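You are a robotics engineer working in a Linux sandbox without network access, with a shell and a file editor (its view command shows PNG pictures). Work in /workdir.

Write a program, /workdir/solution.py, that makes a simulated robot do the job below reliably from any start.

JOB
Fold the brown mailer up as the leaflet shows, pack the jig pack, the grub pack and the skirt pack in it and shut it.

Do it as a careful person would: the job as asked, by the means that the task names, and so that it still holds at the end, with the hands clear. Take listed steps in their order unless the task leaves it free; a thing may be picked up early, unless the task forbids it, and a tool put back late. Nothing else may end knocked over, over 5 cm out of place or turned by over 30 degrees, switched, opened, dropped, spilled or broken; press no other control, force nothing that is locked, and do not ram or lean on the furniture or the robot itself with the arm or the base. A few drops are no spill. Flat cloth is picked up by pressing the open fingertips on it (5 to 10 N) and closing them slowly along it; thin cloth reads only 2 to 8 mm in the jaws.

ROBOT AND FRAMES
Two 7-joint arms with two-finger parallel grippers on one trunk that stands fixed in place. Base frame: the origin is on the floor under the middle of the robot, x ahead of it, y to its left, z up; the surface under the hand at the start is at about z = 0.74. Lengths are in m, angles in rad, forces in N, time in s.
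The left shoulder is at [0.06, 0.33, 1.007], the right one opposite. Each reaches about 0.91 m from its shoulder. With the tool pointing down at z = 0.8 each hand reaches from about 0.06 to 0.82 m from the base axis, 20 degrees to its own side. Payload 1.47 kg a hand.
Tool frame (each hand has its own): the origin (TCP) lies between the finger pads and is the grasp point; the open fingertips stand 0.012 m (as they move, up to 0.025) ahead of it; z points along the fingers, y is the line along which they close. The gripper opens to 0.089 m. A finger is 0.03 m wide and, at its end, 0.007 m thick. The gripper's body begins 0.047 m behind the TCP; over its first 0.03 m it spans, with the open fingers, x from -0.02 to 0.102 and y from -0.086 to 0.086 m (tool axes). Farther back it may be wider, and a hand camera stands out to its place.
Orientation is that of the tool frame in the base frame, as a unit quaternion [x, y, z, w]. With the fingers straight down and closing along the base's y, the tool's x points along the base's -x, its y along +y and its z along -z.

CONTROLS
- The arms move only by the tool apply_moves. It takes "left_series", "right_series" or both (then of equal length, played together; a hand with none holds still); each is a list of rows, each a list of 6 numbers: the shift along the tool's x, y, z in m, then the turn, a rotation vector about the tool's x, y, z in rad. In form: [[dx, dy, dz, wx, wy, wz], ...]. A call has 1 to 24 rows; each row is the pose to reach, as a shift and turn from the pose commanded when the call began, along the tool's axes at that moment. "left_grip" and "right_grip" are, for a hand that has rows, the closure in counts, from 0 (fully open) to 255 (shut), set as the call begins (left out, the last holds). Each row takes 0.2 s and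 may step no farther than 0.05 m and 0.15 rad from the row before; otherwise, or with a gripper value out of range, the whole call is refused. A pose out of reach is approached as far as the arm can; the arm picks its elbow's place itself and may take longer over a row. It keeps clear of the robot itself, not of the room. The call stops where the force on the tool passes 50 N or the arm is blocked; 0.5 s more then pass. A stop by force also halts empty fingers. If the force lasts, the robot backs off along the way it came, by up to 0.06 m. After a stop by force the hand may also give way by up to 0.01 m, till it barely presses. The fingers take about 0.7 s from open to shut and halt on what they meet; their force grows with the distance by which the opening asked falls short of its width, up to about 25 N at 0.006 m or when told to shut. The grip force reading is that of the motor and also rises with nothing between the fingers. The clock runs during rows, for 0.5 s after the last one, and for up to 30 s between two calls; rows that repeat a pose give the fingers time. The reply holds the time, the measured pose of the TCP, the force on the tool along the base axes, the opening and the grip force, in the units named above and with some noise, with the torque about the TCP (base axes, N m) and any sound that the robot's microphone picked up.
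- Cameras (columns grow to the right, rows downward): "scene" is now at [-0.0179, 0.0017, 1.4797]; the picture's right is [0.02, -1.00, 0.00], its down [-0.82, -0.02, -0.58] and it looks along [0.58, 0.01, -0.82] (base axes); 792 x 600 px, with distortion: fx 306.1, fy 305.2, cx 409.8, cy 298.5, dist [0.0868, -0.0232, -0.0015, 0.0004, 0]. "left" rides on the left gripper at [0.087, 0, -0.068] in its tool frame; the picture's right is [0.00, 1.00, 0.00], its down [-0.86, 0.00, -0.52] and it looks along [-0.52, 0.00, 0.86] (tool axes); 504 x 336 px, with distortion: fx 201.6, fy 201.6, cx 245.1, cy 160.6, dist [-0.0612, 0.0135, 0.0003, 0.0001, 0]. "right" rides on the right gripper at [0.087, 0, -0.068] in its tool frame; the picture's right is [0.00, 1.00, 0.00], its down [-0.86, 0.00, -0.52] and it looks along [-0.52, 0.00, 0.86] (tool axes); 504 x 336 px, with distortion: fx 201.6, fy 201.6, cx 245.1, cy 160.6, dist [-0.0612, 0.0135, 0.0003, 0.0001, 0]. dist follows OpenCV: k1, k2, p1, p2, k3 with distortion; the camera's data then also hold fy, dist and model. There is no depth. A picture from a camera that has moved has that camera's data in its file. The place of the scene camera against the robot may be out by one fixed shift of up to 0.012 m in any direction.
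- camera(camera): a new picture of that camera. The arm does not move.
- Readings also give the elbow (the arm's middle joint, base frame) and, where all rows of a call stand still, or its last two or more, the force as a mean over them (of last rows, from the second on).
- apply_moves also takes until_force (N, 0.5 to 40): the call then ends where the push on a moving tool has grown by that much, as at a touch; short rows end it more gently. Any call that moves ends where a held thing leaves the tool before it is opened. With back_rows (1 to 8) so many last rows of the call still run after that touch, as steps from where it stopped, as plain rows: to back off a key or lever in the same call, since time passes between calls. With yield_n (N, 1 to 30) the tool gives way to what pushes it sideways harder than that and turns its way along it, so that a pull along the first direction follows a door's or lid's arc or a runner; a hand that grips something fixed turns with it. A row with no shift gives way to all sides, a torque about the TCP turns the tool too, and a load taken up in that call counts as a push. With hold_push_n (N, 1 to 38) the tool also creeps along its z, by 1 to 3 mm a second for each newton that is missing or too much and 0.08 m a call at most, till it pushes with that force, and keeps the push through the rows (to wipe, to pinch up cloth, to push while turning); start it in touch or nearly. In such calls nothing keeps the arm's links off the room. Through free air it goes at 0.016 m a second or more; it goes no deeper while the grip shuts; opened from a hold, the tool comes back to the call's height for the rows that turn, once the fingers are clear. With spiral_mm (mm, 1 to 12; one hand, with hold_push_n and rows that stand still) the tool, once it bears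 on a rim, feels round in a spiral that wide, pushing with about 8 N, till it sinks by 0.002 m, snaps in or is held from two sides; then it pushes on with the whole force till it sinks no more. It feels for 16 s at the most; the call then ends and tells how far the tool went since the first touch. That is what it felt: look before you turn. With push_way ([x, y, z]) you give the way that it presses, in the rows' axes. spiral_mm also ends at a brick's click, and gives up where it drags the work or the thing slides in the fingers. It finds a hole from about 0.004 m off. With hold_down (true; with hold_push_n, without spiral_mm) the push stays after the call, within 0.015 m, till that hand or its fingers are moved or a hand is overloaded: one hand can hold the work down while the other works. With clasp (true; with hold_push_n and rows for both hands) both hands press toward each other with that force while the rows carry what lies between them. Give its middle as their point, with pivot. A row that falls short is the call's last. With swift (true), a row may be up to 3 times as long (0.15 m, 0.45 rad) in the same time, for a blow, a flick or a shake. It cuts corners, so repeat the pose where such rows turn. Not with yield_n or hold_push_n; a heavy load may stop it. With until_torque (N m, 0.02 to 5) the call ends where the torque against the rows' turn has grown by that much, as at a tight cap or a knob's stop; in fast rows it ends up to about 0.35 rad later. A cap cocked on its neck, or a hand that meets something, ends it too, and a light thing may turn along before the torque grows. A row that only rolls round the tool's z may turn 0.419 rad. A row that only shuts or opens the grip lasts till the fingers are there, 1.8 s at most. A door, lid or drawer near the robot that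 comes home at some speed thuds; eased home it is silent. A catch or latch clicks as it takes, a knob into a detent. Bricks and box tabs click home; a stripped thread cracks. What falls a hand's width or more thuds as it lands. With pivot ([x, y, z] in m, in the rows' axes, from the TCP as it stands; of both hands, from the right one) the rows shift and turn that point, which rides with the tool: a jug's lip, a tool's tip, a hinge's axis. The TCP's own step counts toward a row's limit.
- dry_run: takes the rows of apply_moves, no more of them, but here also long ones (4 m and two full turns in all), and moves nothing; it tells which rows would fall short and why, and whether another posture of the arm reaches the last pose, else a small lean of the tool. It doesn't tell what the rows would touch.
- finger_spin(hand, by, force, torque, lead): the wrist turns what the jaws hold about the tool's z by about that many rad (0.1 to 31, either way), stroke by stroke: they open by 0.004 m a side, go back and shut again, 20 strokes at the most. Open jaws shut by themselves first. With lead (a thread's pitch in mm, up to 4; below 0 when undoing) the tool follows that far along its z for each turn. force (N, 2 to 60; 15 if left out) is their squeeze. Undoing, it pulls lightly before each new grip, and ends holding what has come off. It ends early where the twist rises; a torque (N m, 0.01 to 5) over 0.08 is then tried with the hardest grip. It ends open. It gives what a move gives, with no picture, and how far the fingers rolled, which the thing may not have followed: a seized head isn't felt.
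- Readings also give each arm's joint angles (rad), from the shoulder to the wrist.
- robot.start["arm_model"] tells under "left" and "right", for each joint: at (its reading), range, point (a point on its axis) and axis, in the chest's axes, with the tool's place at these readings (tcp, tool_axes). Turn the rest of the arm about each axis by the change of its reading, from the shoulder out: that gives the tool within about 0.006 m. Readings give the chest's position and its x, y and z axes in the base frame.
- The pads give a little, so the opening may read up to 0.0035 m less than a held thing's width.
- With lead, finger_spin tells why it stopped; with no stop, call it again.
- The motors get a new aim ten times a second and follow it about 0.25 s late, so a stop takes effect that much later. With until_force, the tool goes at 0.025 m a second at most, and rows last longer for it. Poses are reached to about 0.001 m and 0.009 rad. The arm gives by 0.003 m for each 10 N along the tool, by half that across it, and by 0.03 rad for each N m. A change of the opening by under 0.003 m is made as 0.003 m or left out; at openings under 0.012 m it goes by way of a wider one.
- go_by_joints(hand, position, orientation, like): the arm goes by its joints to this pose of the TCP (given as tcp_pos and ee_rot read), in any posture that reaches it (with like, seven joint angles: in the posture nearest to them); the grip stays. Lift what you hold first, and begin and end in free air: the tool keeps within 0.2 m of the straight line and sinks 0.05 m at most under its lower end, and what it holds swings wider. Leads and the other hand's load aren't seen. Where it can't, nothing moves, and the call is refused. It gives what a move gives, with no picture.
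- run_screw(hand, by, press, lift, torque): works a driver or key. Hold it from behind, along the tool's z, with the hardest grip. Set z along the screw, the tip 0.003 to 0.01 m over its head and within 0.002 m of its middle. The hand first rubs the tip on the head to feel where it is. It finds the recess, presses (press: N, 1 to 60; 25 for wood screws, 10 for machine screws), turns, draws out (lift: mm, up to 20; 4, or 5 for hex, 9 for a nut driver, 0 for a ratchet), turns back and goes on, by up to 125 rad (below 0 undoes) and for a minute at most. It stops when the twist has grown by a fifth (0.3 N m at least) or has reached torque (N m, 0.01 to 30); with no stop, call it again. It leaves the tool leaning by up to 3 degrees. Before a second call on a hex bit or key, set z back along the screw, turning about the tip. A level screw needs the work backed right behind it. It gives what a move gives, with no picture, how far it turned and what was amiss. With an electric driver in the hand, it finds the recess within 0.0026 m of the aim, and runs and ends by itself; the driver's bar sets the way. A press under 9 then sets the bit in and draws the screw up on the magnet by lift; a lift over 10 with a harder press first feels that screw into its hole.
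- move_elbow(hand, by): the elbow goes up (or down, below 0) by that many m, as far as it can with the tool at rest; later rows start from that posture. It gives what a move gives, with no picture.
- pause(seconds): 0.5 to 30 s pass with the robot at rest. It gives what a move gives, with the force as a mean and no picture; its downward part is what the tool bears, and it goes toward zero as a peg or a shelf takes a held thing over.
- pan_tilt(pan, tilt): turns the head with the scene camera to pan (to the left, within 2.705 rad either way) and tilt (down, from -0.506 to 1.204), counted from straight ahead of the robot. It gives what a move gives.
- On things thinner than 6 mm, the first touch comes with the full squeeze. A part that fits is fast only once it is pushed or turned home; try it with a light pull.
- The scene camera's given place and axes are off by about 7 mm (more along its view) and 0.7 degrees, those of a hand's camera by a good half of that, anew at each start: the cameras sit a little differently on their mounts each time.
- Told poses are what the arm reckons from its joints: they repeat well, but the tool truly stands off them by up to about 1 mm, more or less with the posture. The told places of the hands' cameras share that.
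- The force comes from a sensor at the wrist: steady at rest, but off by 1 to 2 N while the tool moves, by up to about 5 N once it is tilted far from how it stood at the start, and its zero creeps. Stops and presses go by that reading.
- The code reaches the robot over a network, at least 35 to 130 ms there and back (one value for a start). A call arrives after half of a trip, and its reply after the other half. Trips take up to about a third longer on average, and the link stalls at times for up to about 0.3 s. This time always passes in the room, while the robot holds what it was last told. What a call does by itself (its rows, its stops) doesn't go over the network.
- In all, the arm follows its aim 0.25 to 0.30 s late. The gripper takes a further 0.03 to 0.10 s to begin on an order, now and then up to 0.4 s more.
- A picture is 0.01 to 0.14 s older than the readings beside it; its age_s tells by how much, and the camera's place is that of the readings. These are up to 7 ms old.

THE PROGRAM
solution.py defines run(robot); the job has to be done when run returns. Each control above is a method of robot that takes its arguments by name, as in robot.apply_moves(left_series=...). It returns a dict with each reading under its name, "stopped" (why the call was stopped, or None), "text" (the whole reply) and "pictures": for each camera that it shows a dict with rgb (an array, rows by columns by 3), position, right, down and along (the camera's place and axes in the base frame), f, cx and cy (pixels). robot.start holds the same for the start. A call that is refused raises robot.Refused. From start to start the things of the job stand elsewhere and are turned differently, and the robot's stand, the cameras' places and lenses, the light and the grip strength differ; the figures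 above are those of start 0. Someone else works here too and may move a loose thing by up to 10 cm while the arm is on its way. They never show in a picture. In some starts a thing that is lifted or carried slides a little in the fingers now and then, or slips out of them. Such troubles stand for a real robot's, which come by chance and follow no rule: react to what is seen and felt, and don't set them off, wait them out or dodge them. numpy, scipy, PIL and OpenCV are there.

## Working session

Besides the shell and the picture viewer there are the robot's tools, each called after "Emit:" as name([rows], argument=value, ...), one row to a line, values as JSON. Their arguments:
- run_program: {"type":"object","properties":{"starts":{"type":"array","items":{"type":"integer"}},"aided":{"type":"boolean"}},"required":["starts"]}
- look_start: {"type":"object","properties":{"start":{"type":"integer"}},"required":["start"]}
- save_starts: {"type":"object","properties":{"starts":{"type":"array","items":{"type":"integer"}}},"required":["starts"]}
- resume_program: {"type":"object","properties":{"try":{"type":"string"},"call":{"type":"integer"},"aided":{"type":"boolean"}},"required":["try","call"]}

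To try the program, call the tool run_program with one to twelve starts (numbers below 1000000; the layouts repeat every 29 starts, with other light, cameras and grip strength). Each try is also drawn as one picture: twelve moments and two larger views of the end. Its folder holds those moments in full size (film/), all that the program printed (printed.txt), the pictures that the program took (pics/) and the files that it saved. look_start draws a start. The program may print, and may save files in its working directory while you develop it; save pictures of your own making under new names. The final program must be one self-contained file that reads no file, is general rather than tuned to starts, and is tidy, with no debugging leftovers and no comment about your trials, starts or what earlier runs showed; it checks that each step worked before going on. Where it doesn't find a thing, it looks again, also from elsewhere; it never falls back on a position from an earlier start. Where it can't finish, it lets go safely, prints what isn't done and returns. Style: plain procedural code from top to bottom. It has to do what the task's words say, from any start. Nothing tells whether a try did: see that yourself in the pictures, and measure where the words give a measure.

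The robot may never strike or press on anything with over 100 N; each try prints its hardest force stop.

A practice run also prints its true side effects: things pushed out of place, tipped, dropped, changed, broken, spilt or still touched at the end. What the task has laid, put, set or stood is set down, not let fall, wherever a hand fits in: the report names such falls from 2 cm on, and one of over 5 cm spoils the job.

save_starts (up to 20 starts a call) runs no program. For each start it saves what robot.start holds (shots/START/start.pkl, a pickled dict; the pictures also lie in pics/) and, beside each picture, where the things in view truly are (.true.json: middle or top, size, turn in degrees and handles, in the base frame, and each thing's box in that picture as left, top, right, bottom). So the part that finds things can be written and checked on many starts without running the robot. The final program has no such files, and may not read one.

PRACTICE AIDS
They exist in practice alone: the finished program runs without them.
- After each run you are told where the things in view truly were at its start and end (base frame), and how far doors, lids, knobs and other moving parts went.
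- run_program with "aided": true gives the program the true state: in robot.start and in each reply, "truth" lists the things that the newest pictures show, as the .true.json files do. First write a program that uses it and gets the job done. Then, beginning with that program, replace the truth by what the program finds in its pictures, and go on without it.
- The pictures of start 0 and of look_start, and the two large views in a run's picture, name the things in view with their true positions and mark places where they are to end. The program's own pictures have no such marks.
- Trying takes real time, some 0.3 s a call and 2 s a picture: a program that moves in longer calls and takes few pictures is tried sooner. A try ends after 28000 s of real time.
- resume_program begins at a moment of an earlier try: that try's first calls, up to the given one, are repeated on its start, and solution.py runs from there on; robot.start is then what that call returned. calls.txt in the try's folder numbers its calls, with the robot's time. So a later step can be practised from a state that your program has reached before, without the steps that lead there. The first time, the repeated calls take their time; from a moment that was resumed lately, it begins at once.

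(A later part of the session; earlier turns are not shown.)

```bash
cd /workdir/dev; sed -n 520,1000p ../solution.py
```

```text
    cell = 0.0015
    xs, ys = np.arange(0.15, 0.95, cell), np.arange(-0.6, 0.6, cell)
    mask = (from_above(view, 'pack', xs, ys, W['table'] + height) > 0.5).astype(np.uint8)
    mask = cv2.morphologyEx(mask, cv2.MORPH_CLOSE, cv2.getStructuringElement(cv2.MORPH_ELLIPSE, (9, 9)))
    for contour in cv2.findContours(mask, cv2.RETR_EXTERNAL, cv2.CHAIN_APPROX_SIMPLE)[0]:
        corners = cv2.boxPoints(cv2.minAreaRect(contour))[:, ::-1] * cell + (xs[0], ys[0])
        short, long = sorted(np.diff(corners[:3], axis=0), key=np.linalg.norm)
        size = np.array([np.linalg.norm(long), np.linalg.norm(short)])
        area = cv2.contourArea(cv2.convexHull(contour)) * cell ** 2
        if np.all((size > (0.075, 0.034)) & (size < (0.122, 0.072))) and area > 0.8 * size.prod():
            middle = np.r_[corners.mean(0), W['table'] + height]
            beside = [middle + np.r_[0.034 * side * unit(short) + k * long, 0] for side in (1, -1) for k in (-0.3, 0, 0.3)]
            bare = sample(view['table'], project(view, np.array([beside]))[0]).mean() > 0.6
            yield np.abs(size - (0.1, 0.05)).sum(), middle, np.degrees(np.arctan2(long[1], long[0])), bare


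def pack_colour(view, name):
    """Pixels that have the pack's own colour, or its hue under a lamp's glare."""
    red, green, blue = view['smooth'].transpose(2, 0, 1)
    level = np.median(green[view['table'] | view['card']])
    r, g, b = ((layer / level) ** 2.2 for layer in (red, green, blue))
    if name == 'jig':
        plain = (red > np.where(r > 1.5, 1.3, 1.5) * green) & (blue < np.where(r > 0.4, 0.54, 0.38) * green)
        glared = (r - b > 0.7) & (np.abs(g - b - 0.22 * (r - b)) < 0.1 * (r - b))
    elif name == 'grub':
        plain = (red < 0.78 * green) & (blue < 0.68 * green)
        glared = (g - r > 0.5) & (g - b > 0.9 * (g - r)) & (r > 1)
    else:
        plain = (red < 0.82 * green) & (blue > 1.33 * green)
        glared = (b - r > 0.7) & (g - r < 0.55 * (b - r))
    glared = cv2.morphologyEx((glared & (green < 235)).astype(np.uint8), cv2.MORPH_OPEN, np.ones((3, 3), np.uint8))
    return (plain | (glared > 0)) & (red + green + blue > 45)


def find_pack(views, name, tolerance=np.inf):
    """Middle and direction of a pack that lies on the order board, on the table or in the mailer; None if unseen."""
    found, (points, _, normals) = [], shape(W['box'], W['folds'])
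    for view in views:
        mailer = silhouette(view, points, normals)
        view['pack'] = pack_colour(view, name)
        for height in (0.008, 0.011, 0.020):
            for misfit, middle, yaw, bare in pack_blobs(view, height):
                inside = over_floor(middle)
                hidden = not inside and sample(mailer, project(view, middle[None, None])[0]).item() > 0.5
                if height == (0.011 if inside else 0.008 if bare else 0.020) and not hidden and misfit < tolerance:
                    found.append((misfit + 0.02 * np.linalg.norm(view['position'] - middle), middle, yaw))
    return min(found, key=lambda entry: entry[0])[1:] if found else None


def pack_cover(view, name, pose, xs, ys):
    """Where on a grid in the x-y plane of a pose the view shows the pack's colour."""
    grid = pose[0] + np.stack(np.broadcast_arrays(xs[:, None], ys, 0), axis=-1) @ pose[1].T
    return sample(pack_colour(view, name), project(view, grid)[0])


# Looking round and holding the work

DOWN = (0, 0, -1)
FRONT_HINGE = np.array([-0.0665, 0, 0.0015])
BACK_HINGE = np.array([0.0665, 0, 0.0015])
LID_HINGE = np.array([0.0665, 0, 0.074])
SLOTS = {'jig': 0.056, 'grub': -0.056, 'skirt': 0.0}  # where each pack is laid, left of the floor's middle


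def lookout(s, heading=None):
    """Pose from which a hand's camera overlooks the mailer."""
    heading = heading or 73 * s
    x = np.array([cos(heading), sin(heading), 0])
    return np.array([0.48 - 0.06 * (heading > 90), 0.17 + 0.22 * s, W['table'] + 0.32]), frame(-UP - 0.2 * x, x)


def turn_wrist_over(s):
    """A wrist that is bent backward swings wide as it turns over, so that is done high up and to the side."""
    p, R = shifted(lookout(s), (0, 0.06 * s, 0.1))
    with suppress(Setback):
        move(s, (p, turn((0, -1, 0), 45) @ R))
    swing(s, (p, R))


def stand_back():
    """Lift both hands and take them to their lookouts."""
    paths = {}
    for s in HAND:
        rise = max(0, W['table'] + 0.25 - W['aim'][s][0][2])
        paths[s] = [within_reach(s, shifted(W['aim'][s], rise * UP)), lookout(s)]
    try:
        move_both(paths, widths={s: 0.088 for s in HAND if s == 1 or not W['carrying']})
    except Setback:
        if any(measured(s)[0][2] < W['table'] + 0.24 for s in HAND):
            raise
    for s in HAND:
        if W['reply'][HAND[s] + '_joint angles'][5] < 0:
            turn_wrist_over(s)
        swing(s, lookout(s))


def back_off():
    """Loosen the fingers, unless they carry a pack, and draw each low hand back along them."""
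    for s in HAND:
        p, R = measured(s)
        if p[2] < W['table'] + 0.28:
            loosen = 0.0015 < opening(s) < 0.05 and not (s == -1 and W['carrying'])
            with suppress(Setback):
                move(s, (p, R), rest=2, width=opening(s) + 0.015 if loosen else None)
                W['aim'][s] = measured(s)
                shift(s, -0.07 * R[:, 2], step=0.02)


def inspect(doubtful=None):
    """Stand back and measure the mailer, from other lookouts if need be."""
    stand_back()
    try:
        look(doubtful)
    except Setback:
        for s in HAND:
            swing(s, lookout(s, 135))
        look({name: angle for name, angle in W['folds'].items() if name not in W['fixed']} | (doubtful or {}))
        stand_back()


def survey():
    """Find the flat blank and the table's edge, and gauge the cameras' mounts on the blank."""
    for heading in (135, 110, 150):
        for s in HAND:
            swing(s, lookout(s, heading))
        views = snapshots(('left', 'right'))
        for s in HAND:
            swing(s, lookout(s))
        views += snapshots()
        W['mounts'] = {name: np.zeros(6) for name in W['mounts']}
        W['box'], _, miss = fit(views, search_blank(views), {}, {}, tuple(W['mounts']), (14, 12, 8, 5, 3, 3, 3))
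        W['edge'] = table_edge([view for view in views if view['name'] != 'scene'])
        agreed = all(well_seen([view], W['box'], {}, fit([view], W['box'], {}, {}, (), (3,))[2]) for view in views)
        if W['edge'] and agreed and np.median(np.abs(miss)) < 0.5:
            return
    raise Setback('the blank or the edge of the table was not found')


def bear_down(hands, push, zero):
    """Lower these hands until each presses on the table with this force."""
    for _ in range(24):
        missing = {s: push * UP - (force(s) - zero[s]) for s in hands}
        if all(m[2] < 0.2 * push for m in missing.values()):
            return
        paths = {}
        for s, m in missing.items():
            inward = unit(np.array([0.06, 0.33 * s, 0]) - W['aim'][s][0] * [1, 1, 0])
            ahead = m[2] * (0.0002 * inward - 0.00065 * UP) - 0.0003 * m * [1, 1, 0]
            paths[s] = [shifted(W['aim'][s], ahead * min(1, 0.007 / np.linalg.norm(ahead)))]
        move_both(paths, step=0.004, rest=2)
    raise Setback('the mailer could not be pressed down')


def touching(s, u, v, z, x):
    """Pose in which the shut fingers just touch the flat card."""
    pose = at(s, (u, v, 0.003), z, x)
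    return shifted(pose, UP * (0.015 * abs(pose[1][2, 0]) + 0.006 * abs(pose[1][2, 1])))


def press_on(poses, push, height=0.16):
    """Set shut fingers down at their poses and press with this force; returns the force readings in free air."""
    move_both({s: [shifted(p, height * UP)] for s, p in poses.items()}, widths={s: 0 for s in poses})
    check_unmoved()
    move_both({s: [shifted(p, 0.03 * UP), shifted(p, 0.004 * UP)] for s, p in poses.items()}, rest=2)
    zero = {s: force(s) for s in poses}
    move_both({s: [p, shifted(p, -0.0004 * push * UP)] for s, p in poses.items()}, step=0.003, rest=2)
    bear_down(poses, push, zero)
    return zero


def hold(s, u, v, z, x, push=14.0):
    W['held'] = touching(s, u, v, z, x)
    press_on({s: W['held']}, push)


def let_go(s, rise=0.16):
    pose = W['held']
    move(s, pose, shifted(pose, 0.004 * UP), step=0.01)
    move(s, shifted(pose, rise * UP))


# Folding the tray

def from_shoulder(s, p):
    return np.hypot(p[0] - 0.06, p[1] - 0.33 * s)


def leading(s, goal):
    """1 if this side of the blank has to go toward the front to reach the goal, else -1."""
    start = W['box']
    before, ahead = spot(s, (0, 0.175, 0)), way(s, (1, 0, 0))
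    W['box'] = goal
    travel = (spot(s, (0, 0.175, 0)) - before) @ (ahead + way(s, (1, 0, 0)))
    W['box'] = start
    return 1 if travel < 0 else -1


def slide_to(goal):
    """Push the flat blank with a fingertip in a corner between side flap and ear on either side."""
    def fingertip(s, clear=0.0):
        p = np.array([ends[s] * (0.068 + clear), 0.177 + clear, 0])
        tilt = np.interp(from_shoulder(s, spot(s, p)), [0.2, 0.32, 0.6, 0.74], [-20, 0, 0, 26])
        pose = at(s, p, (sin(tilt), 0, -cos(tilt)), (1, 0, 0), corner=-0.015 * ends[s])
        return shifted(pose, UP * 0.03 * max(0, -ends[s] * sin(tilt)))

    start = W['box'].copy()
    ends = {s: leading(s, goal) for s in HAND}
    press_on({s: fingertip(s, 0.009) for s in ends}, 1.5, 0.1)
    sink = {s: (measured(s)[0] - fingertip(s, 0.009)[0] + 0.0008) * UP for s in ends}
    move_both({s: [shifted(fingertip(s, 0.009), sink[s])] for s in ends})
    paths = {s: [] for s in ends}
    for k in np.linspace(0, 1, 9):
        W['box'] = start + k * (goal - start)
        for s in ends:
            paths[s].append(shifted(fingertip(s), sink[s]))
    move_both(paths, step=0.012, rest=2)
    move_both({s: [shifted(fingertip(s, 0.004), 0.004 * UP), shifted(fingertip(s, 0.004), 0.14 * UP)] for s in ends})


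def bring_to_edge():
    """Slide the blank till its front wall overhangs the table's edge, where a finger gets under it."""
    goal = np.array([W['edge'] + np.interp(W['edge'], [0.25, 0.39], [0.109, 0.101]), 0.19, 0])
    for _ in range(6):
        if np.all(np.abs(W['box'] - goal) < [0.006, 0.02, 4]):
            return
        direct = all(leading(s, goal) == 1 for s in HAND)
        slide_to(goal if direct else goal + (0.06, 0, 0))
        inspect()
    raise Setback('the blank could not be slid to the table edge')


def overbend(s, push, hinge, zero, corner=0.015, goal=145):
    """Push a wall well past upright and keep it there, so that it springs back to about upright."""
    extra = 0.0
    for _ in range(6):
        p = tip_in_box(s, corner=corner)
        angle = np.degrees(np.arctan2(p[2] - 0.0033, (p[0] - hinge) * np.sign(hinge)))
        felt = np.linalg.norm(force(s) - zero)
        if angle > goal - 2 or felt > 12:
            break
        extra += min(0.005, 0.0012 * (goal - angle))
        move(s, shifted(push(138), -extra * UP), step=0.003, rest=2)
    wait(4)


def front_wall(s=-1):
    """Lift the overhanging front wall and bend it over while the other hand holds the floor down."""
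    def push(a, r=0.060):
        lean = np.interp(a, [45, 90, 135], [np.interp(W['box'][0], [0.355, 0.4], [26, 38]), 25, 3])
        radial, out = np.array([-cos(a), 0, sin(a)]), np.array([-sin(a), 0, -cos(a)])
        back = np.array([-sin(lean), 0, cos(lean)])
        p = 0.0735 * radial - np.interp(a, [0, 25], [0.024, 0.0735 - r]) * back if a < 90 - lean else r * radial
        return at(s, FRONT_HINGE + p + 0.0015 * out + (0, 0.07, 0), -back + (0, -0.12, 0), (1, 0, 0), corner=0.015)

    bring_to_edge()
    hold(-s, 0.016, 0.0, (0, -0.5, -0.87), (1, 0, 0), 15)
    before = at(s, (-0.149, 0.07, -0.02), (0.1, -0.12, -1), (1, 0, 0), corner=0.015)
    move(s, shifted(before, 0.15 * UP), width=0)
    move(s, before, shifted(push(0), way(s, (-0.003, 0, -0.003))), step=0.03, rest=2)
    zero = force(s)
    move(s, shifted(push(12), way(s, (-0.001, 0, 0))), push(25), step=0.008, rest=2)
    move(s, *[push(a) for a in range(34, 139, 8)], rest=2)
    overbend(s, push, -0.0665, zero)
    move(s, *[push(a) for a in range(138, 70, -16)], shifted(push(70), 0.1 * UP))
    let_go(-s)


def tipped(s, pose, point, axis, angle):
    """A pose turned about a line that is given in the mailer's frame."""
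    about, step = spot(s, np.array(point)), turn(way(s, axis), angle)
    return about + step @ (pose[0] - about), step @ pose[1]


def grip_front(s):
    """Pinch the front wall, stand it upright and press the floor down with it."""
    upright = at(s, (-0.0665, 0.04, 0.044), (0, -sin(38), -cos(38)), (0, -1, 0))
    pose = tipped(s, upright, FRONT_HINGE, (0, -s, 0), np.clip(94 - W['folds']['front'], 0, 12))
    pose = tipped(s, pose, BACK_HINGE, (0, s, 0), W['folds']['floor'])
    move(s, shifted(pose, 0.14 * UP), width=0.05)
    check_unmoved()
    move(s, shifted(pose, 0.05 * UP), pose, rest=2)
    zero = force(s)
    move(s, pose, width=0, rest=3)
    check_grip(s)
    move(s, upright, rest=2)
    bear_down([s], 3.0, {s: zero})
    W['folds'].update(floor=0, front=90, back=W['folds']['back'] + W['folds']['floor'])


def check_grip(s):
    if not 0.0013 < opening(s) < 0.008:
        raise Setback('the card is not between the fingers')


def release_front(s):
    shift(s, 0.0015 * UP)
    shift(s, 0, width=0.05, rest=2)
    shift(s, 0.14 * UP)


def work_place(y, yaw=0):
    return np.array([np.clip(0.46, W['edge'] + 0.104, W['edge'] + 0.184), y, yaw])


def carry_to(s, goal):
    """Take the mailer by its front wall, draw it to the goal and keep hold of it there."""
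    grip_front(s)
    p, R = W['aim'][s]
    start, centre, path = W['box'], spot(s, np.zeros(3)), []
    for k in np.linspace(0, 1, 7):
        W['box'], step = start + k * (goal - start), turn(UP, k * (goal[2] - start[2]))
        path.append((spot(s, 0.004 * UP) + step @ (p - centre), step @ R))
    move(s, *path, shifted(path[-1], -0.004 * UP), step=0.02)
    check_grip(s)
    look()
    if np.any(np.abs(W['box'] - goal) > (0.012, 0.02, 4)):
        raise Setback('the mailer has slipped in the fingers')


def rolled(s, angle, foot):
    """Pose in which the hand on the front wall tips the mailer onto its own side, about a line foot from the middle."""
    return tipped(s, W['aim'][s], (0, foot, 0), (-s, 0, 0), angle)


def behind(a, r, v, gap):
    return BACK_HINGE + turn((0, -1, 0), a) @ (r, v, -gap)


def hook(s, a, out=0.0):
    """Shut fingers under the side edge of the tuck flap, with the back wall raised by a."""
    z = unit((np.interp(a, [15, 60, 105], [-0.05, 0.05, -0.1]), -0.82, -0.57))
    p = behind(a, 0.236, out + np.interp(a, [20, 95], [0.0925, 0.1025]), np.interp(a, [20, 70], [0.0, 0.007])) + 0.025 * z
    p[2] = max(p[2], 0.028)
    return at(s, p, z, (0, -1, 0), corner=np.interp(a, [20, 80], [0.015, 0.0]))


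def raise_back(s=1):
    """Tip the blank, get a finger under the tuck flap and lift the back wall for the first time."""
    carry_to(-s, work_place(0.17, 20))
    level, start = W['aim'][-s], max(11, W['folds']['back'] + 5)
    move(s, shifted(hook(s, 5, 0.04), 0.14 * UP), width=0)
    move(s, hook(s, 5, 0.04))
    move(-s, rolled(-s, 12, 0.26), step=0.012, rest=2)
    move(s, hook(s, 5), hook(s, start), rest=2)
    move(-s, level, step=0.008, rest=2)
    release_front(-s)
    hold(-s, 0.0, 0.05, (0.15, -0.5, -0.85), (0, 1, 0), 15)
    move(s, *[hook(s, a) for a in np.linspace(start + 9, 95, 11)], step=0.025, rest=4)
    move(s, *[hook(s, a) for a in range(87, 20, -9)], hook(s, 24, 0.06))
    let_go(-s)


def crease_back(s=1):
    """Raise the back wall further, then bend it over while the other hand holds a side flap down."""
    def press(a, r=0.06):
        z = (np.interp(a, [105, 135], [-0.5, -0.05]), np.interp(a, [110, 130], [-0.6, -0.2]), -1)
        return at(s, behind(a, r, 0.065, 0.007), z, (0, -1, 0))

    if np.any(np.abs(W['box'] - work_place(0.17, 18)) > (0.025, 0.03, 8)):
        carry_to(-s, work_place(0.17, 20))
        release_front(-s)
        inspect()
    start = W['folds']['back'] - 9
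    hold(-s, 0.0, 0.235, (0, -0.4, -0.92), (0, 1, 0))
    move(s, shifted(hook(s, start, 0.1), 0.06 * UP), width=0)
    move(s, hook(s, start, 0.06), hook(s, start), rest=2)
    zero = force(s)
    move(s, *[hook(s, a) for a in np.linspace(start, 105, 9)])
    move(s, press(110, 0.23), press(112, 0.15), press(117, 0.12), press(123, 0.09), *map(press, (129, 135, 138)), step=0.02, rest=2)
    overbend(s, press, 0.0665, zero, 0.0)
    away = [shifted(press(105), way(s, by)) for by in ((0.06, 0.02, 0), (0.08, 0.16, 0.05))]
    move(s, press(135), press(120), press(105), *away, step=0.02)
    let_go(-s)


def ears(s, peak=162):
    """Sweep the two corner ears of one side inward with a fingertip."""
    z, x = (0, -0.8, -0.6), (1, 0, 0)

    def finger(end, a, clear=0.0):
        """Fingertip against the outside of the ear at this end, when that is folded in by a."""
        along, normal = np.array([-end * sin(a), cos(a), 0]), np.array([end * cos(a), sin(a), 0])
        corner = (0.069 * end, 0.105, 0.024) + 0.046 * along + (0.0015 + 0.005 * sin(a) + clear) * normal
        return at(s, corner + (0.015 * end * np.clip(cos(a) * 3, -1, 1), 0, 0), z, x)

    carry_to(-s, work_place(0.22 - 0.03 * s))
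    out = way(s, (0, 0.06, 0.02))
    move(s, shifted(finger(1, 0, 0.02), out + way(s, (0, 0.03, 0.1))), width=0)
    for end in (1, -1):
        start = finger(end, 0, 0.02)
        move(s, shifted(start, out), start, *[finger(end, a) for a in np.linspace(0, peak, 12)], rest=8)
        move(s, *[finger(end, a) for a in (145, 125, 105, 85, 65)], shifted(finger(end, 65), out + way(s, (0, 0.02, 0))))
    release_front(-s)


def pad(s, v, h, lean, tilt, width, finger):
    """Tip of the outer (1) or inner (-1) finger at v, h; leaning outward and tilted to the front."""
    x = np.array([cos(tilt), 0, sin(tilt)])
    z = np.array([sin(tilt) * cos(lean), -sin(lean), -cos(tilt) * cos(lean)])
    return at(s, (-0.003 - 0.016 * sin(lean), v, h), z, x, width, (0, finger, 0))


def side_up(s):
    """Tip the mailer, get a finger under the flat side flap and raise it."""
    def raising(a):
        lean, tilt = np.interp(a, [30, 90], [42, 8]), np.interp(a, [20, 70], [0, 28])
        v, h = 0.108 + 0.151 * cos(a) + 0.0015 * sin(a), 0.151 * sin(a)
        reach = np.interp(a, [12, 30], [0.022, 0.016])
        return pad(s, v - reach * sin(lean), max(h - reach * cos(lean), 0.009), lean, tilt, 0.06, 1)

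    first = shifted(raising(8), way(s, (0, 0.075, 0)))
    move(s, shifted(first, 0.12 * UP), width=0.06)
    level = W['aim'][-s]
    move(-s, rolled(-s, 7, 0.1095 if HAND[-s] + ' wall' in W['fixed'] else 0.26), step=0.01)
    move(s, shifted(raising(8), way(s, (0, 0.03, 0.06))), shifted(raising(8), way(s, (0, 0.03, 0))), raising(8), raising(14), rest=2)
    move(-s, level, step=0.005, rest=2)
    move(s, *[raising(a) for a in np.linspace(14, 90, 11)], rest=2)
    move(s, *[raising(a) for a in (80, 70, 60, 50)], shifted(raising(50), way(s, (0, 0.02, 0.04))))


def hold_lid(s):
    """Take the lid by its top corner and hold the back wall upright with it, so that the back ear lies low."""
    def corner(angle, back=0.0):
        z = np.array([0, -cos(30), -sin(30)])
        upright = at(s, np.array([0.0665, 0.062, 0.189]) - back * z, z, UP)
        return tipped(s, upright, BACK_HINGE, (0, -s, 0), angle - 90)

    angle = W['folds']['back']
    move(s, shifted(W['aim'][s], way(s, (0, 0.08, 0.04))), corner(angle, 0.12), width=0.088)
    check_unmoved()
    move(s, corner(angle), rest=1)
    zero = force(s)
    move(s, corner(angle), width=0, rest=4)
    check_grip(s)
    move(s, *[corner(a) for a in np.linspace(angle, 91, 5)], step=0.01, rest=2)
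    bear_down([s], 2.5, {s: zero})
    W['folds']['back'] = 90
    look()


def release_lid(s):
    shift(s, 0.001 * UP)
    shift(s, 0, width=0.05, rest=2)
    shift(s, -0.1 * W['aim'][s][1][:, 2])


def astride(s, h):
    """Fingers on either side of the rolled side wall, tilted so that the camera clears the lid."""
    return at(s, (-0.003, 0.1045, h), (sin(26), 0, -cos(26)), (1, 0, 0))


def inner(s, v, h, lean, width=0.07):
    return pad(s, v, h, lean, 26 + lean / 8, width, -1)


def roll_over(s):
    """Stand the side wall up and bend its upper part inward."""
    def raising(a):
        return inner(s, 0.108 + 0.12 * cos(a) + 0.012 * sin(a), 0.12 * sin(a) - 0.012 * cos(a), np.interp(a, [40, 90], [55, 45]))

    def rolling(top, lean, r=0.035):
        a = top + np.interp(top, [0, 20], [0, 15])
        v = 0.108 - 0.007 * sin(top) - r * sin(a) + 0.0015 * cos(a) + 0.004 * max(0, cos(a))
        return inner(s, v, 0.0745 + 0.007 * cos(top) + r * cos(a) + 0.005 * sin(a), lean)

    low = min(36, W['folds'][HAND[s] + ' wall'] - 2)
    swing(s, shifted(raising(low), way(s, (0, 0.035, 0.16))))
    move(s, shifted(raising(low), way(s, (0, 0.035, 0))), *[raising(a) for a in np.linspace(low, 90, 7)], rest=2, width=0.07)
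    move(s, rolling(0, 45), rolling(20, 58), rolling(40, 50), rolling(56, 42), rolling(75, 30), rolling(90, 22), step=0.008, rest=2)


def stand_again(s):
    """Stand a side wall up whose upper part is already bent inward."""
    def outer(v, h, lean=40, width=0.088):
        return pad(s, v, h, lean, 26 + lean / 8, width, 1)

    move(s, outer(0.2, 0.12), width=0.088)
    move(s, outer(0.2, 0.04), outer(0.14, 0.04), outer(0.111, 0.052), step=0.015, rest=2)
    move(s, outer(0.111, 0.052, 28, 0.058), width=0.058, rest=2)
```

```bash
cd /workdir/dev; sed -n 1000,1477p ../solution.py
```

```text
def roll_down(s):
    """Bend the inner wall down between the fingers till it lies against the outer one."""
    for a, lean, r in ((30, 12, 0.036), (45, 4, 0.038), (60, 0, 0.042), (68, 0, 0.054)):
        v, h = 0.101 - (r + 0.007) * cos(a) - 0.0015 * sin(a), 0.0745 - r * sin(a) + 0.005 * cos(a)
        w = (0.1105 - v) / cos(lean) + 0.002
        move(s, inner(s, v, h, lean, w), width=w, step=0.006, rest=2)
    for w, h in ((0.027, 0.027), (0.019, 0.03)):
        move(s, inner(s, 0.112 - w, h, 0, w), width=w, rest=2)
    for h in (0.033, 0.037, 0.027, 0.037, 0.027, 0.037):
        move(s, astride(s, h), width=0, step=0.002, rest=3)
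        if opening(s) < 0.012:
            break
    if not 0.006 < opening(s) < 0.014:
        raise Setback('the inner wall has not gone down')
    move(s, astride(s, 0.028), step=0.004)


def press_home(s):
    """Press the doubled wall down; True once its two tabs have clicked into the floor."""
    move(s, W['aim'][s], width=0.0105, rest=3)
    zero = force(s)
    for h in (0.018, 0.014, 0.010):
        if W['heard'].count('click') < 2 and (force(s) - zero)[2] < 14 or h == 0.018:
            move(s, astride(s, h), step=0.004, rest=2)
    move(s, astride(s, 0.025), step=0.004, rest=2)
    return W['heard'].count('click') > 1


def rock(s):
    """Work a jammed inner wall loose under a light push, and take a new grip on it."""
    move(s, astride(s, 0.028), width=0, rest=3)
    for lean in (0, 2, 4, 0, -2, -4, 0):
        move(s, tipped(s, astride(s, 0.018), (0, 0.1045, 0.075), (s, 0, 0), lean), step=0.004, rest=2)
    move(s, astride(s, 0.028), step=0.004, rest=2)
    move(s, astride(s, 0.028), width=0.03, rest=2)
    move(s, astride(s, 0.021), step=0.004, rest=2)
    move(s, astride(s, 0.021), width=0, rest=3)


def side_wall(s):
    """Roll one side wall over its ears and press its tabs into the floor."""
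    side, first = HAND[s], 'back' not in W['fixed']
    bent = W['folds'][side + ' wall'] > 30 and W['folds'][side + ' top'] + W['folds'][side + ' inner'] > 60
    carry_to(-s, work_place(0.23, 28) if first else np.array([max(0.46, W['edge'] + 0.104), 0.15, 0]))
    if W['folds'][side + ' wall'] < 32:
        side_up(s)
        move(s, shifted(W['aim'][s], 0.1 * UP), lookout(s), width=0.088)
        swing(s, lookout(s))
        look({side + ' wall': 39})
        if W['folds'][side + ' wall'] < 30:
            raise Setback('the side wall has not come up')
    if first:
        release_front(-s)
        hold_lid(-s)
    W['heard'] = ''
    if bent:
        stand_again(s)
    else:
        roll_over(s)
    roll_down(s)
    for _ in range(3):
        if press_home(s):
            break
        rock(s)
    move(s, astride(s, 0.025), width=0.03, rest=2)
    move(s, shifted(astride(s, 0.13), way(s, (-0.04, 0, 0))))
    if first:
        release_lid(-s)
    else:
        release_front(-s)


# Shutting the lid

def on_lid(lid):
    """Axes of the lid when shut by this angle: away from its inner face, sideways, along it."""
    return turn((0, -1, 0), lid) @ np.diag([-1.0, 1, 1])


def fold_wings(peak=96):
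    """Pinch both wings of the lid and bend them inward."""
    def pinch(s, w, back=0.0):
        out = np.array([-sin(w), cos(w), 0])
        z = -sin(30) * out - cos(30) * UP
        return at(s, LID_HINGE + (0, 0.097, 0.089) + 0.037 * out - back * z, z, -out)

    move_both(both(lambda s: [pinch(s, 0, 0.14)]), widths={1: 0.06, -1: 0.06})
    check_unmoved()
    move_both(both(lambda s: [pinch(s, 0, 0.04), pinch(s, 0)]), rest=1)
    move_both(both(lambda s: [pinch(s, 0)]), rest=4, widths={1: 0, -1: 0})
    move_both(both(lambda s: [pinch(s, w) for w in np.linspace(0, peak, 15)]), rest=5)
    move_both(both(lambda s: [pinch(s, w) for w in np.linspace(peak, 52, 7)]))
    move_both(both(lambda s: [pinch(s, 52)]), rest=2, widths={1: 0.03, -1: 0.03})
    move_both(both(lambda s: [pinch(s, 52, 0.05), (shifted(pinch(s, 52, 0.05), 0.04 * UP)[0], frame(DOWN, pinch(s, 52)[1][:, 0]))]))


def fold_flap(s=1, peak=122):
    """Pinch the tuck flap and bend it toward the inside of the lid."""
    def pinch(a, back=0.0, sink=0.0):
        along = on_lid(a)[:, 2]
        z = -sin(38) * along - (0, cos(38), 0)
        return at(s, LID_HINGE + (0, 0.066, 0.130 - sink) + 0.04 * along - back * z, z, -along)

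    move(s, pinch(0, 0.08), width=0.07)
    check_unmoved()
    move(s, pinch(0), rest=1)
    move(s, pinch(0), width=0, rest=4)
    move(s, *[pinch(a, 0, 0.005) for a in np.linspace(0, peak, 15)], rest=5)
    move(s, *[pinch(a, 0, 0.002) for a in np.linspace(peak, 65, 7)], pinch(60))
    move(s, pinch(60), width=0.03, rest=2)
    move(s, pinch(60, 0.08), shifted(pinch(60, 0.1), 0.05 * UP))


def squeeze_flap(s=1):
    """Roll the flap down with one finger and squeeze it to the lid with the other behind that."""
    def front(a, width, r=0.045):
        inward, _, along = on_lid(a).T
        return at(s, LID_HINGE + (0, 0, 0.130) + r * along - 0.0015 * inward, DOWN, (0, -1, 0), width, (-1, 0, 0))

    move(s, shifted(front(50, 0.06), 0.06 * UP), width=0.06)
    check_unmoved()
    move(s, *[front(a, 0.06) for a in range(50, 131, 10)], step=0.01, rest=2)
    for a in (145, 160, 172):
        width = 0.045 * sin(a) + 0.004
        move(s, front(a, width), width=width, step=0.005, rest=2)
    move(s, front(180, 0.003, 0.04), width=0.003, rest=12)
    move(s, front(140, 0.04, 0.04), width=0.04, step=0.01, rest=2)
    move(s, front(110, 0.06), front(90, 0.06), shifted(front(90, 0.06), 0.05 * UP), width=0.06, step=0.015)


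def wings_in(goal=58):
    """Clasp the lid by its wings and lower it till they are between the side walls."""
    def finger(s, lid, gap=0.0, sink=0.0):
        out, side, along = on_lid(lid).T
        z = -cos(25) * side - sin(25) * along
        return at(s, LID_HINGE + (0.092 - sink) * along + 0.007 * out + (0.1015 + gap) * side, z, -out)

    move_both(both(lambda s: [shifted(finger(s, 0, 0.09), 0.05 * UP), finger(s, 0, 0.05)]), widths={1: 0, -1: 0}, rest=2)
    check_unmoved()
    zero = both(force)
    gap = -0.003
    move_both(both(lambda s: [finger(s, 0, gap)]), step=0.008, rest=2)
    for _ in range(5):
        push = np.mean([(force(s) - zero[s]) @ way(s, (0, 1, 0)) for s in zero])
        if push > 10:
            break
        gap -= 0.00025 * (13 - push)
        move_both(both(lambda s: [finger(s, 0, gap)]), rest=2)
    for lids in ((0, 5, 10, 15, 20), (26, 32, 38), np.linspace(44, goal, 4)):
        move_both(both(lambda s: [finger(s, lid, gap, 0.003) for lid in lids]), step=0.008, rest=2)
    move_both(both(lambda s: [finger(s, goal - 8, gap)] + [finger(s, goal - 16, apart) for apart in (gap, 0.01, 0.06)]), step=0.01)


def tuck_in(s=1):
    """One hand presses the lid down by its ridge while the other steers the flap inside the front wall."""
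    def guide(lid, flap, clear=0.0):
        inward, side, along = on_lid(lid + flap).T
        ridge = LID_HINGE + 0.13 * on_lid(lid)[:, 2]
        p = ridge + np.interp(lid, [55, 72], [0.044, 0.022]) * along - (0.0015 + clear) * inward + 0.04 * side
        return at(s, p, (np.interp(lid + flap, [130, 175], [0.1, 0.35]), -0.5, -0.87), (1, 0, 0), corner=0.015)

    def presser(lid, clear=0.0):
        p = LID_HINGE + 0.13 * on_lid(lid)[:, 2] + (0.005, 0.04, 0.003 + clear)
        return at(-s, p, (0, -0.5, -0.87), (1, 0, 0))

    start = min(W['folds']['lid'], 52)
    move_both({s: [shifted(guide(start, 90, 0.03), way(s, (0, 0.08, 0.05))), guide(start, 90, 0.02)],
               -s: [shifted(presser(start, 0.08), way(-s, (0, 0.08, 0))), presser(start, 0.04)]}, widths={1: 0, -1: 0})
    check_unmoved()
    move_both({s: [guide(start, 94)], -s: [presser(start)]}, step=0.012)
    for part in (((max(start, 46), 104), (53, 118)), ((58, 120), (62, 118)), ((66, 113), (72, 107))):
        move_both({s: [guide(lid, flap) for lid, flap in part], -s: [presser(lid) for lid, flap in part]}, step=0.006, rest=2)
    move(s, shifted(guide(72, 107), way(s, (-0.02, 0.01, 0.008))), shifted(guide(72, 107), way(s, (-0.02, 0.1, 0.08))))
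    move(-s, *[presser(lid) for lid in (78, 84, 88)], step=0.005, rest=2)
    move(-s, presser(80), presser(80, 0.12), step=0.02)


def press_lid(s=1):
    """Press the lid home, then feel whether it stays down."""
    def finger(h):
        return at(s, (-0.035, 0, h), (0, -0.2, -1), (0, -1, 0))

    move(s, finger(0.2), width=0)
    check_unmoved()
    move(s, finger(0.15), rest=2)
    zero = force(s)
    move(s, finger(0.11), step=0.02)
    for h in (0.084, 0.079, 0.076, 0.074, 0.072, 0.07):
        move(s, finger(h), step=0.005, rest=2)
        if (force(s) - zero)[2] > 10:
            break
    move(s, finger(0.09), finger(0.12), finger(0.1), step=0.008, rest=5)
    zero = force(s)
    move(s, finger(0.08), step=0.005, rest=5)
    push = (force(s) - zero)[2]
    move(s, finger(0.2))
    if push > 1.3:
        raise Setback('the lid does not stay down')


# Packing

def gripping(R, middle):
    """Tool pose for a pack with this middle and these axes (x along it, z down)."""
    tool = frame(R @ (-0.12, 0, 1), R[:, 0])
    return middle + R @ (0.008, 0, 0.001) - tip_length(0.046) * tool[:, 2], tool


def over_slot(v):
    """Poses on the way to a place on the mailer's floor, v left of its middle: before, above and at it."""
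    lean = 16 * np.sign(v)
    R = frame(way(1, (0, sin(lean), -cos(lean))), way(1, (-1, 0, 0)))
    down = gripping(R, spot(1, (0.008, v, 0.012 + 0.023 * abs(sin(lean)))))
    above = shifted(down, -0.11 * R[:, 2])
    return shifted(above, way(1, (-0.03, 0, 0.03))), above, down


def beside():
    """Pose in which the right hand waits beside the mailer."""
    return gripping(frame(DOWN, way(1, (-1, 1, 0))), spot(1, (0, -0.28, 0.16)))


def look_inside(name):
    """Make sure that the pack is in the mailer; returns how much the packs cover of the floor along the front wall."""
    floor = spot(1, 0.02 * UP), turn(UP, W['box'][2])
    us, vs = np.arange(-0.063, 0.061, 0.003), np.arange(-0.093, 0.094, 0.003)
    for angle in (0, 17, -17):
        move(-1, tipped(1, at(1, (-0.04, -0.055, 0.19), (0, 0.27, -1), (0, 1, 0)), (0, 0, 0), (1, 0, 0), angle))
        for view in snapshots(('right',)):
            cover = {other: pack_cover(view, other, floor, us, vs) for other in SLOTS}
            if cover[name].mean() > 0.04:
                move(-1, beside())
                return sum(cover.values())[:4].mean(0)
    raise Setback(f'the {name} pack is not seen in the mailer')


def seek_pack(name):
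    """Look for a pack from several places over the table."""
    for x, y in ((0.42, -0.2), (0.55, -0.2), (0.42, 0.0)):
        swing(-1, (np.array([x, y, W['table'] + 0.32]), frame(DOWN, (-1, 1, 0))))
        found = find_pack(snapshots(('scene', 'right')), name)
        if found:
            return found


def grasp(middle, yaw, height=0.0):
    """Tool pose for a pack that lies level, at a height above it."""
    bearing = np.degrees(np.arctan2(middle[1] + 0.33, middle[0] - 0.06))
    heading = bearing - 20 + (yaw - bearing + 20) % 180
    return within_reach(-1, gripping(frame(DOWN, (cos(heading), sin(heading), 0)), middle + height * UP))


def look_closely(name, found):
    """Find the pack again from just above it or, if a lamp glares on it there, from either side."""
    hover, views = grasp(*found, 0.14), []
    if np.linalg.norm(in_box(found[0])) < 0.3:
        swing(-1, shifted(hover, 0.14 * UP))
    for side in (0, 1, -1):
        swing(-1, within_reach(-1, shifted(hover, 0.09 * side * hover[1][:, 1] + 0.14 * abs(side) * UP)), 0.0 if side else 0.14)
        views += snapshots(('right',))
        if find_pack(views, name, 0.009):
            break
    return find_pack(views, name)


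def sink(poses, s=-1):
    """Come to the first pose and go on through the others; False as soon as the hand meets something."""
    move(s, poses[0], step=0.03, rest=2)
    zero = force(s)
    for pose in poses[1:]:
        move(s, pose, step=0.012, rest=2)
        if (force(s) - zero)[2] > 6:
            return False
    return True


def draw_clear(name, middle, yaw, s=-1):
    """Take a pack away from the side where a finger has met something: push it off that, or drag it by its top."""
    blocked = np.array(W['reply']['right_ft_torque'])
    move(s, W['aim'][s], width=0.066, rest=2)
    move(s, grasp(middle, yaw, 0.009), rest=2)
    across = np.array([-sin(yaw), cos(yaw), 0])
    away = across * np.copysign(1, across @ np.cross(blocked - W['reply']['right_ft_torque'], UP))
    shift(s, 0.05 * away, step=0.006, rest=2)
    move(s, grasp(middle + 0.04 * away, yaw, 0.06))
    found = look_closely(name, (middle, yaw))
    if found and np.linalg.norm(found[0] - middle) < 0.01:
        zero = press_on({s: grasp(middle, yaw, 0.026)}, 3.0, 0.05)
        for _ in range(5):
            bear_down([s], 3.0, zero)
            shift(s, 0.008 * away, rest=2)
        shift(s, 0.02 * UP, step=0.005)


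def pick_pack(name, s=-1):
    """Pick a pack up across its width; False if it is not to be seen outside the mailer."""
    found = find_pack(W['views'], name) or seek_pack(name)
    for _ in range(4):
        if found is None or over_floor(found[0]):
            return False
        before, found = found, look_closely(name, found)
        if found and np.linalg.norm(found[0] - before[0]) < 0.02 and abs(sin(found[1] - before[1])) < 0.2:
            break
        found = found or seek_pack(name)
    else:
        raise Setback(f'the {name} pack does not stay in one place')
    pose, hover = grasp(*found), grasp(*found, 0.14)
    if np.linalg.norm(hover[0] - W['aim'][s][0]) > 0.03:
        swing(s, hover, 0.14)
    move(s, hover, width=0.066)
    if sink([shifted(pose, height * UP) for height in (0.035, 0.02, 0.005, 0)]):
        move(s, pose, width=0.04, rest=3)
    if not has_pack():
        draw_clear(name, *found)
        raise Setback(f'the fingers did not get round the {name} pack')
    W['carrying'] = pose
    move(s, shifted(pose, 0.04 * UP), hover, step=0.03)
    return True


def has_pack():
    return 0.043 < opening(-1) < 0.05


def check_pack():
    if not has_pack():
        W['carrying'] = None
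        raise Setback('no pack is between the fingers')


def lay_pack(v, s=-1):
    """Set the pack in the hand down on the floor of the mailer."""
    before, above, down = over_slot(v)
    move(s, before, step=0.04)
    check_pack()
    check_unmoved()
    way_down = [shifted(down, share * (above[0] - down[0])) for share in (0.35, 0.22, 0.1, 0)]
    move(s, above)
    sink(way_down)
    move(s, W['aim'][s], width=0.051, rest=2)
    W['carrying'] = None
    move(s, way_down[0], above, before, step=0.025)


def lay_back(s=-1):
    """Set the pack in the hand down where it was taken."""
    pose, rise = W['carrying'], max(0, W['table'] + 0.16 - W['aim'][s][0][2])
    move(s, within_reach(s, shifted(W['aim'][s], rise * UP)))
    swing(s, within_reach(s, shifted(pose, 0.14 * UP)), 0.14)
    sink([shifted(pose, height * UP) for height in (0.035, 0.02, 0.005, 0)])
    shift(s, 0, width=0.066, rest=2)
    W['carrying'] = None


def check_centred(name):
    """Lay the pack in the hand back if its near end shows that it is held far from its middle."""
    p, R = W['aim'][-1]
    xs, ys = np.arange(-0.02, 0.1, 0.001), np.linspace(-0.016, 0.016, 9)
    for view in snapshots(('right',)):
        covered = xs[pack_cover(view, name, (p + 0.035 * R[:, 2], R), xs, ys).mean(1) > 0.6]
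        if len(covered) and abs(covered.max() - 0.037) > 0.009:
            lay_back()
            raise Setback(f'the {name} pack was held off its middle')


def tip_back(s):
    """Raise the mailer by its front wall till the packs slide to the back wall, and set it down again."""
    grip_front(s)
    path = [tipped(s, W['aim'][s], BACK_HINGE, (0, s, 0), angle) for angle in range(0, 56, 5)]
    move(s, *path, step=0.007, rest=3)
    move(s, *path[::-1], step=0.007, rest=2)
    release_front(s)


def put_pack(name):
    in_hand = W['carrying'] or pick_pack(name)
    swing(-1, beside())
    if in_hand:
        check_pack()
        check_centred(name)
        lay_pack(SLOTS[name])
    right, left = np.array_split(look_inside(name), 2)
    if right.sum() + left.sum() > 1.5:
        tip_back(1 if right.sum() > left.sum() else -1)
        raise Setback('a pack lay in the way of the tuck flap')


# The job

def persist(what, step, outcome, strict=False):
    """Repeat a step until a look confirms it and, if strict, its own checks have passed too.

    The outcome gives folds as (angle expected, least angle that will do).
    """
    expected = {name: angles[0] for name, angles in outcome.items()}
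    for _ in range(5):
        try:
            step()
            passed = True
        except (Setback, W['robot'].Refused) as trouble:
            print(f'Trying again to {what}: {trouble}')
            passed = not strict
            back_off()
        inspect(expected)
        if passed and all(W['folds'][name] > angles[1] for name, angles in outcome.items()):
            return
    raise Setback(f'could not {what}')


def fold_ears(s):
    side = HAND[s]
    persist(f'fold the {side} ears in', lambda: ears(s), {side + ' front ear': (91, 65), side + ' back ear': (87, 65)})


def fold_side(s):
    side = HAND[s]
    rolled_in = {side + ' wall': (90, 80), side + ' top': (83, 60), side + ' inner': (97, 75)}
    persist(f'fold the {side} side wall', lambda: side_wall(s), rolled_in)
    firm = {name: angles[0] for name, angles in rolled_in.items()}
    firm |= dict.fromkeys(('front', 'back', side + ' front ear', side + ' back ear'), 90)
    W['folds'].update(firm)
    W['fixed'] += firm


def fold_up():
    persist('fold the front wall', front_wall, {'front': (85, 72)})
    persist('raise the back wall', raise_back, {'back': (36, 24), 'floor': (0, -20)})
    persist('fold the back wall', crease_back, {'back': (84, 70)})
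    fold_ears(1)
    fold_ears(-1)
    fold_side(-1)
    fold_side(1)


def fill():
    for name in SLOTS:
        persist(f'pack the {name} pack', lambda: put_pack(name), {}, strict=True)


def shut():
    persist('fold the wings of the lid', fold_wings, {'left wing': (50, 30), 'right wing': (50, 30)})
    persist('fold the tuck flap', fold_flap, {'flap': (54, 40)})
    persist('crease the tuck flap', squeeze_flap, {'flap': (100, 80)})
    persist('put the wings inside', wings_in, {'lid': (40, 28), 'left wing': (88, 72), 'right wing': (88, 72)})
    persist('tuck the flap in', tuck_in, {'lid': (76, 65), 'flap': (100, 88), 'left wing': (89, 75), 'right wing': (89, 75)})
    persist('shut the lid', press_lid, {'lid': (90, 82), 'flap': (95, 80)}, strict=True)


def begin(robot):
    W.update(robot=robot, reply=robot.start, arms=robot.start['arm_model'], chest=np.array(robot.start['chest position']), table=0.74,
             heard='', tint={}, mounts={name: np.zeros(6) for name in ('scene', 'left', 'right')},
             folds={name: 0.0 for name in PANELS}, fixed=['floor'], carrying=None)
    W['aim'] = both(measured)


def give_up():
    """Lay a pack that is still held back where it was taken, and take the hands away."""
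    back_off()
    if W['carrying']:
        lay_back()
    stand_back()


def run(robot):
    begin(robot)
    steps = [('finding the blank', survey), ('folding the mailer up', fold_up), ('packing', fill), ('shutting the lid', shut)]
    try:
        while steps:
            steps[0][1]()
            steps.pop(0)
        print('The mailer is folded, packed and shut.')
    except (Setback, robot.Refused) as trouble:
        print(f'Stopped, as {trouble}. Not done: ' + ', '.join(name for name, _ in steps) + '.')
        try:
            give_up()
        except (Setback, robot.Refused) as trouble:
            print(f'The hands could not be taken clear: {trouble}')
```

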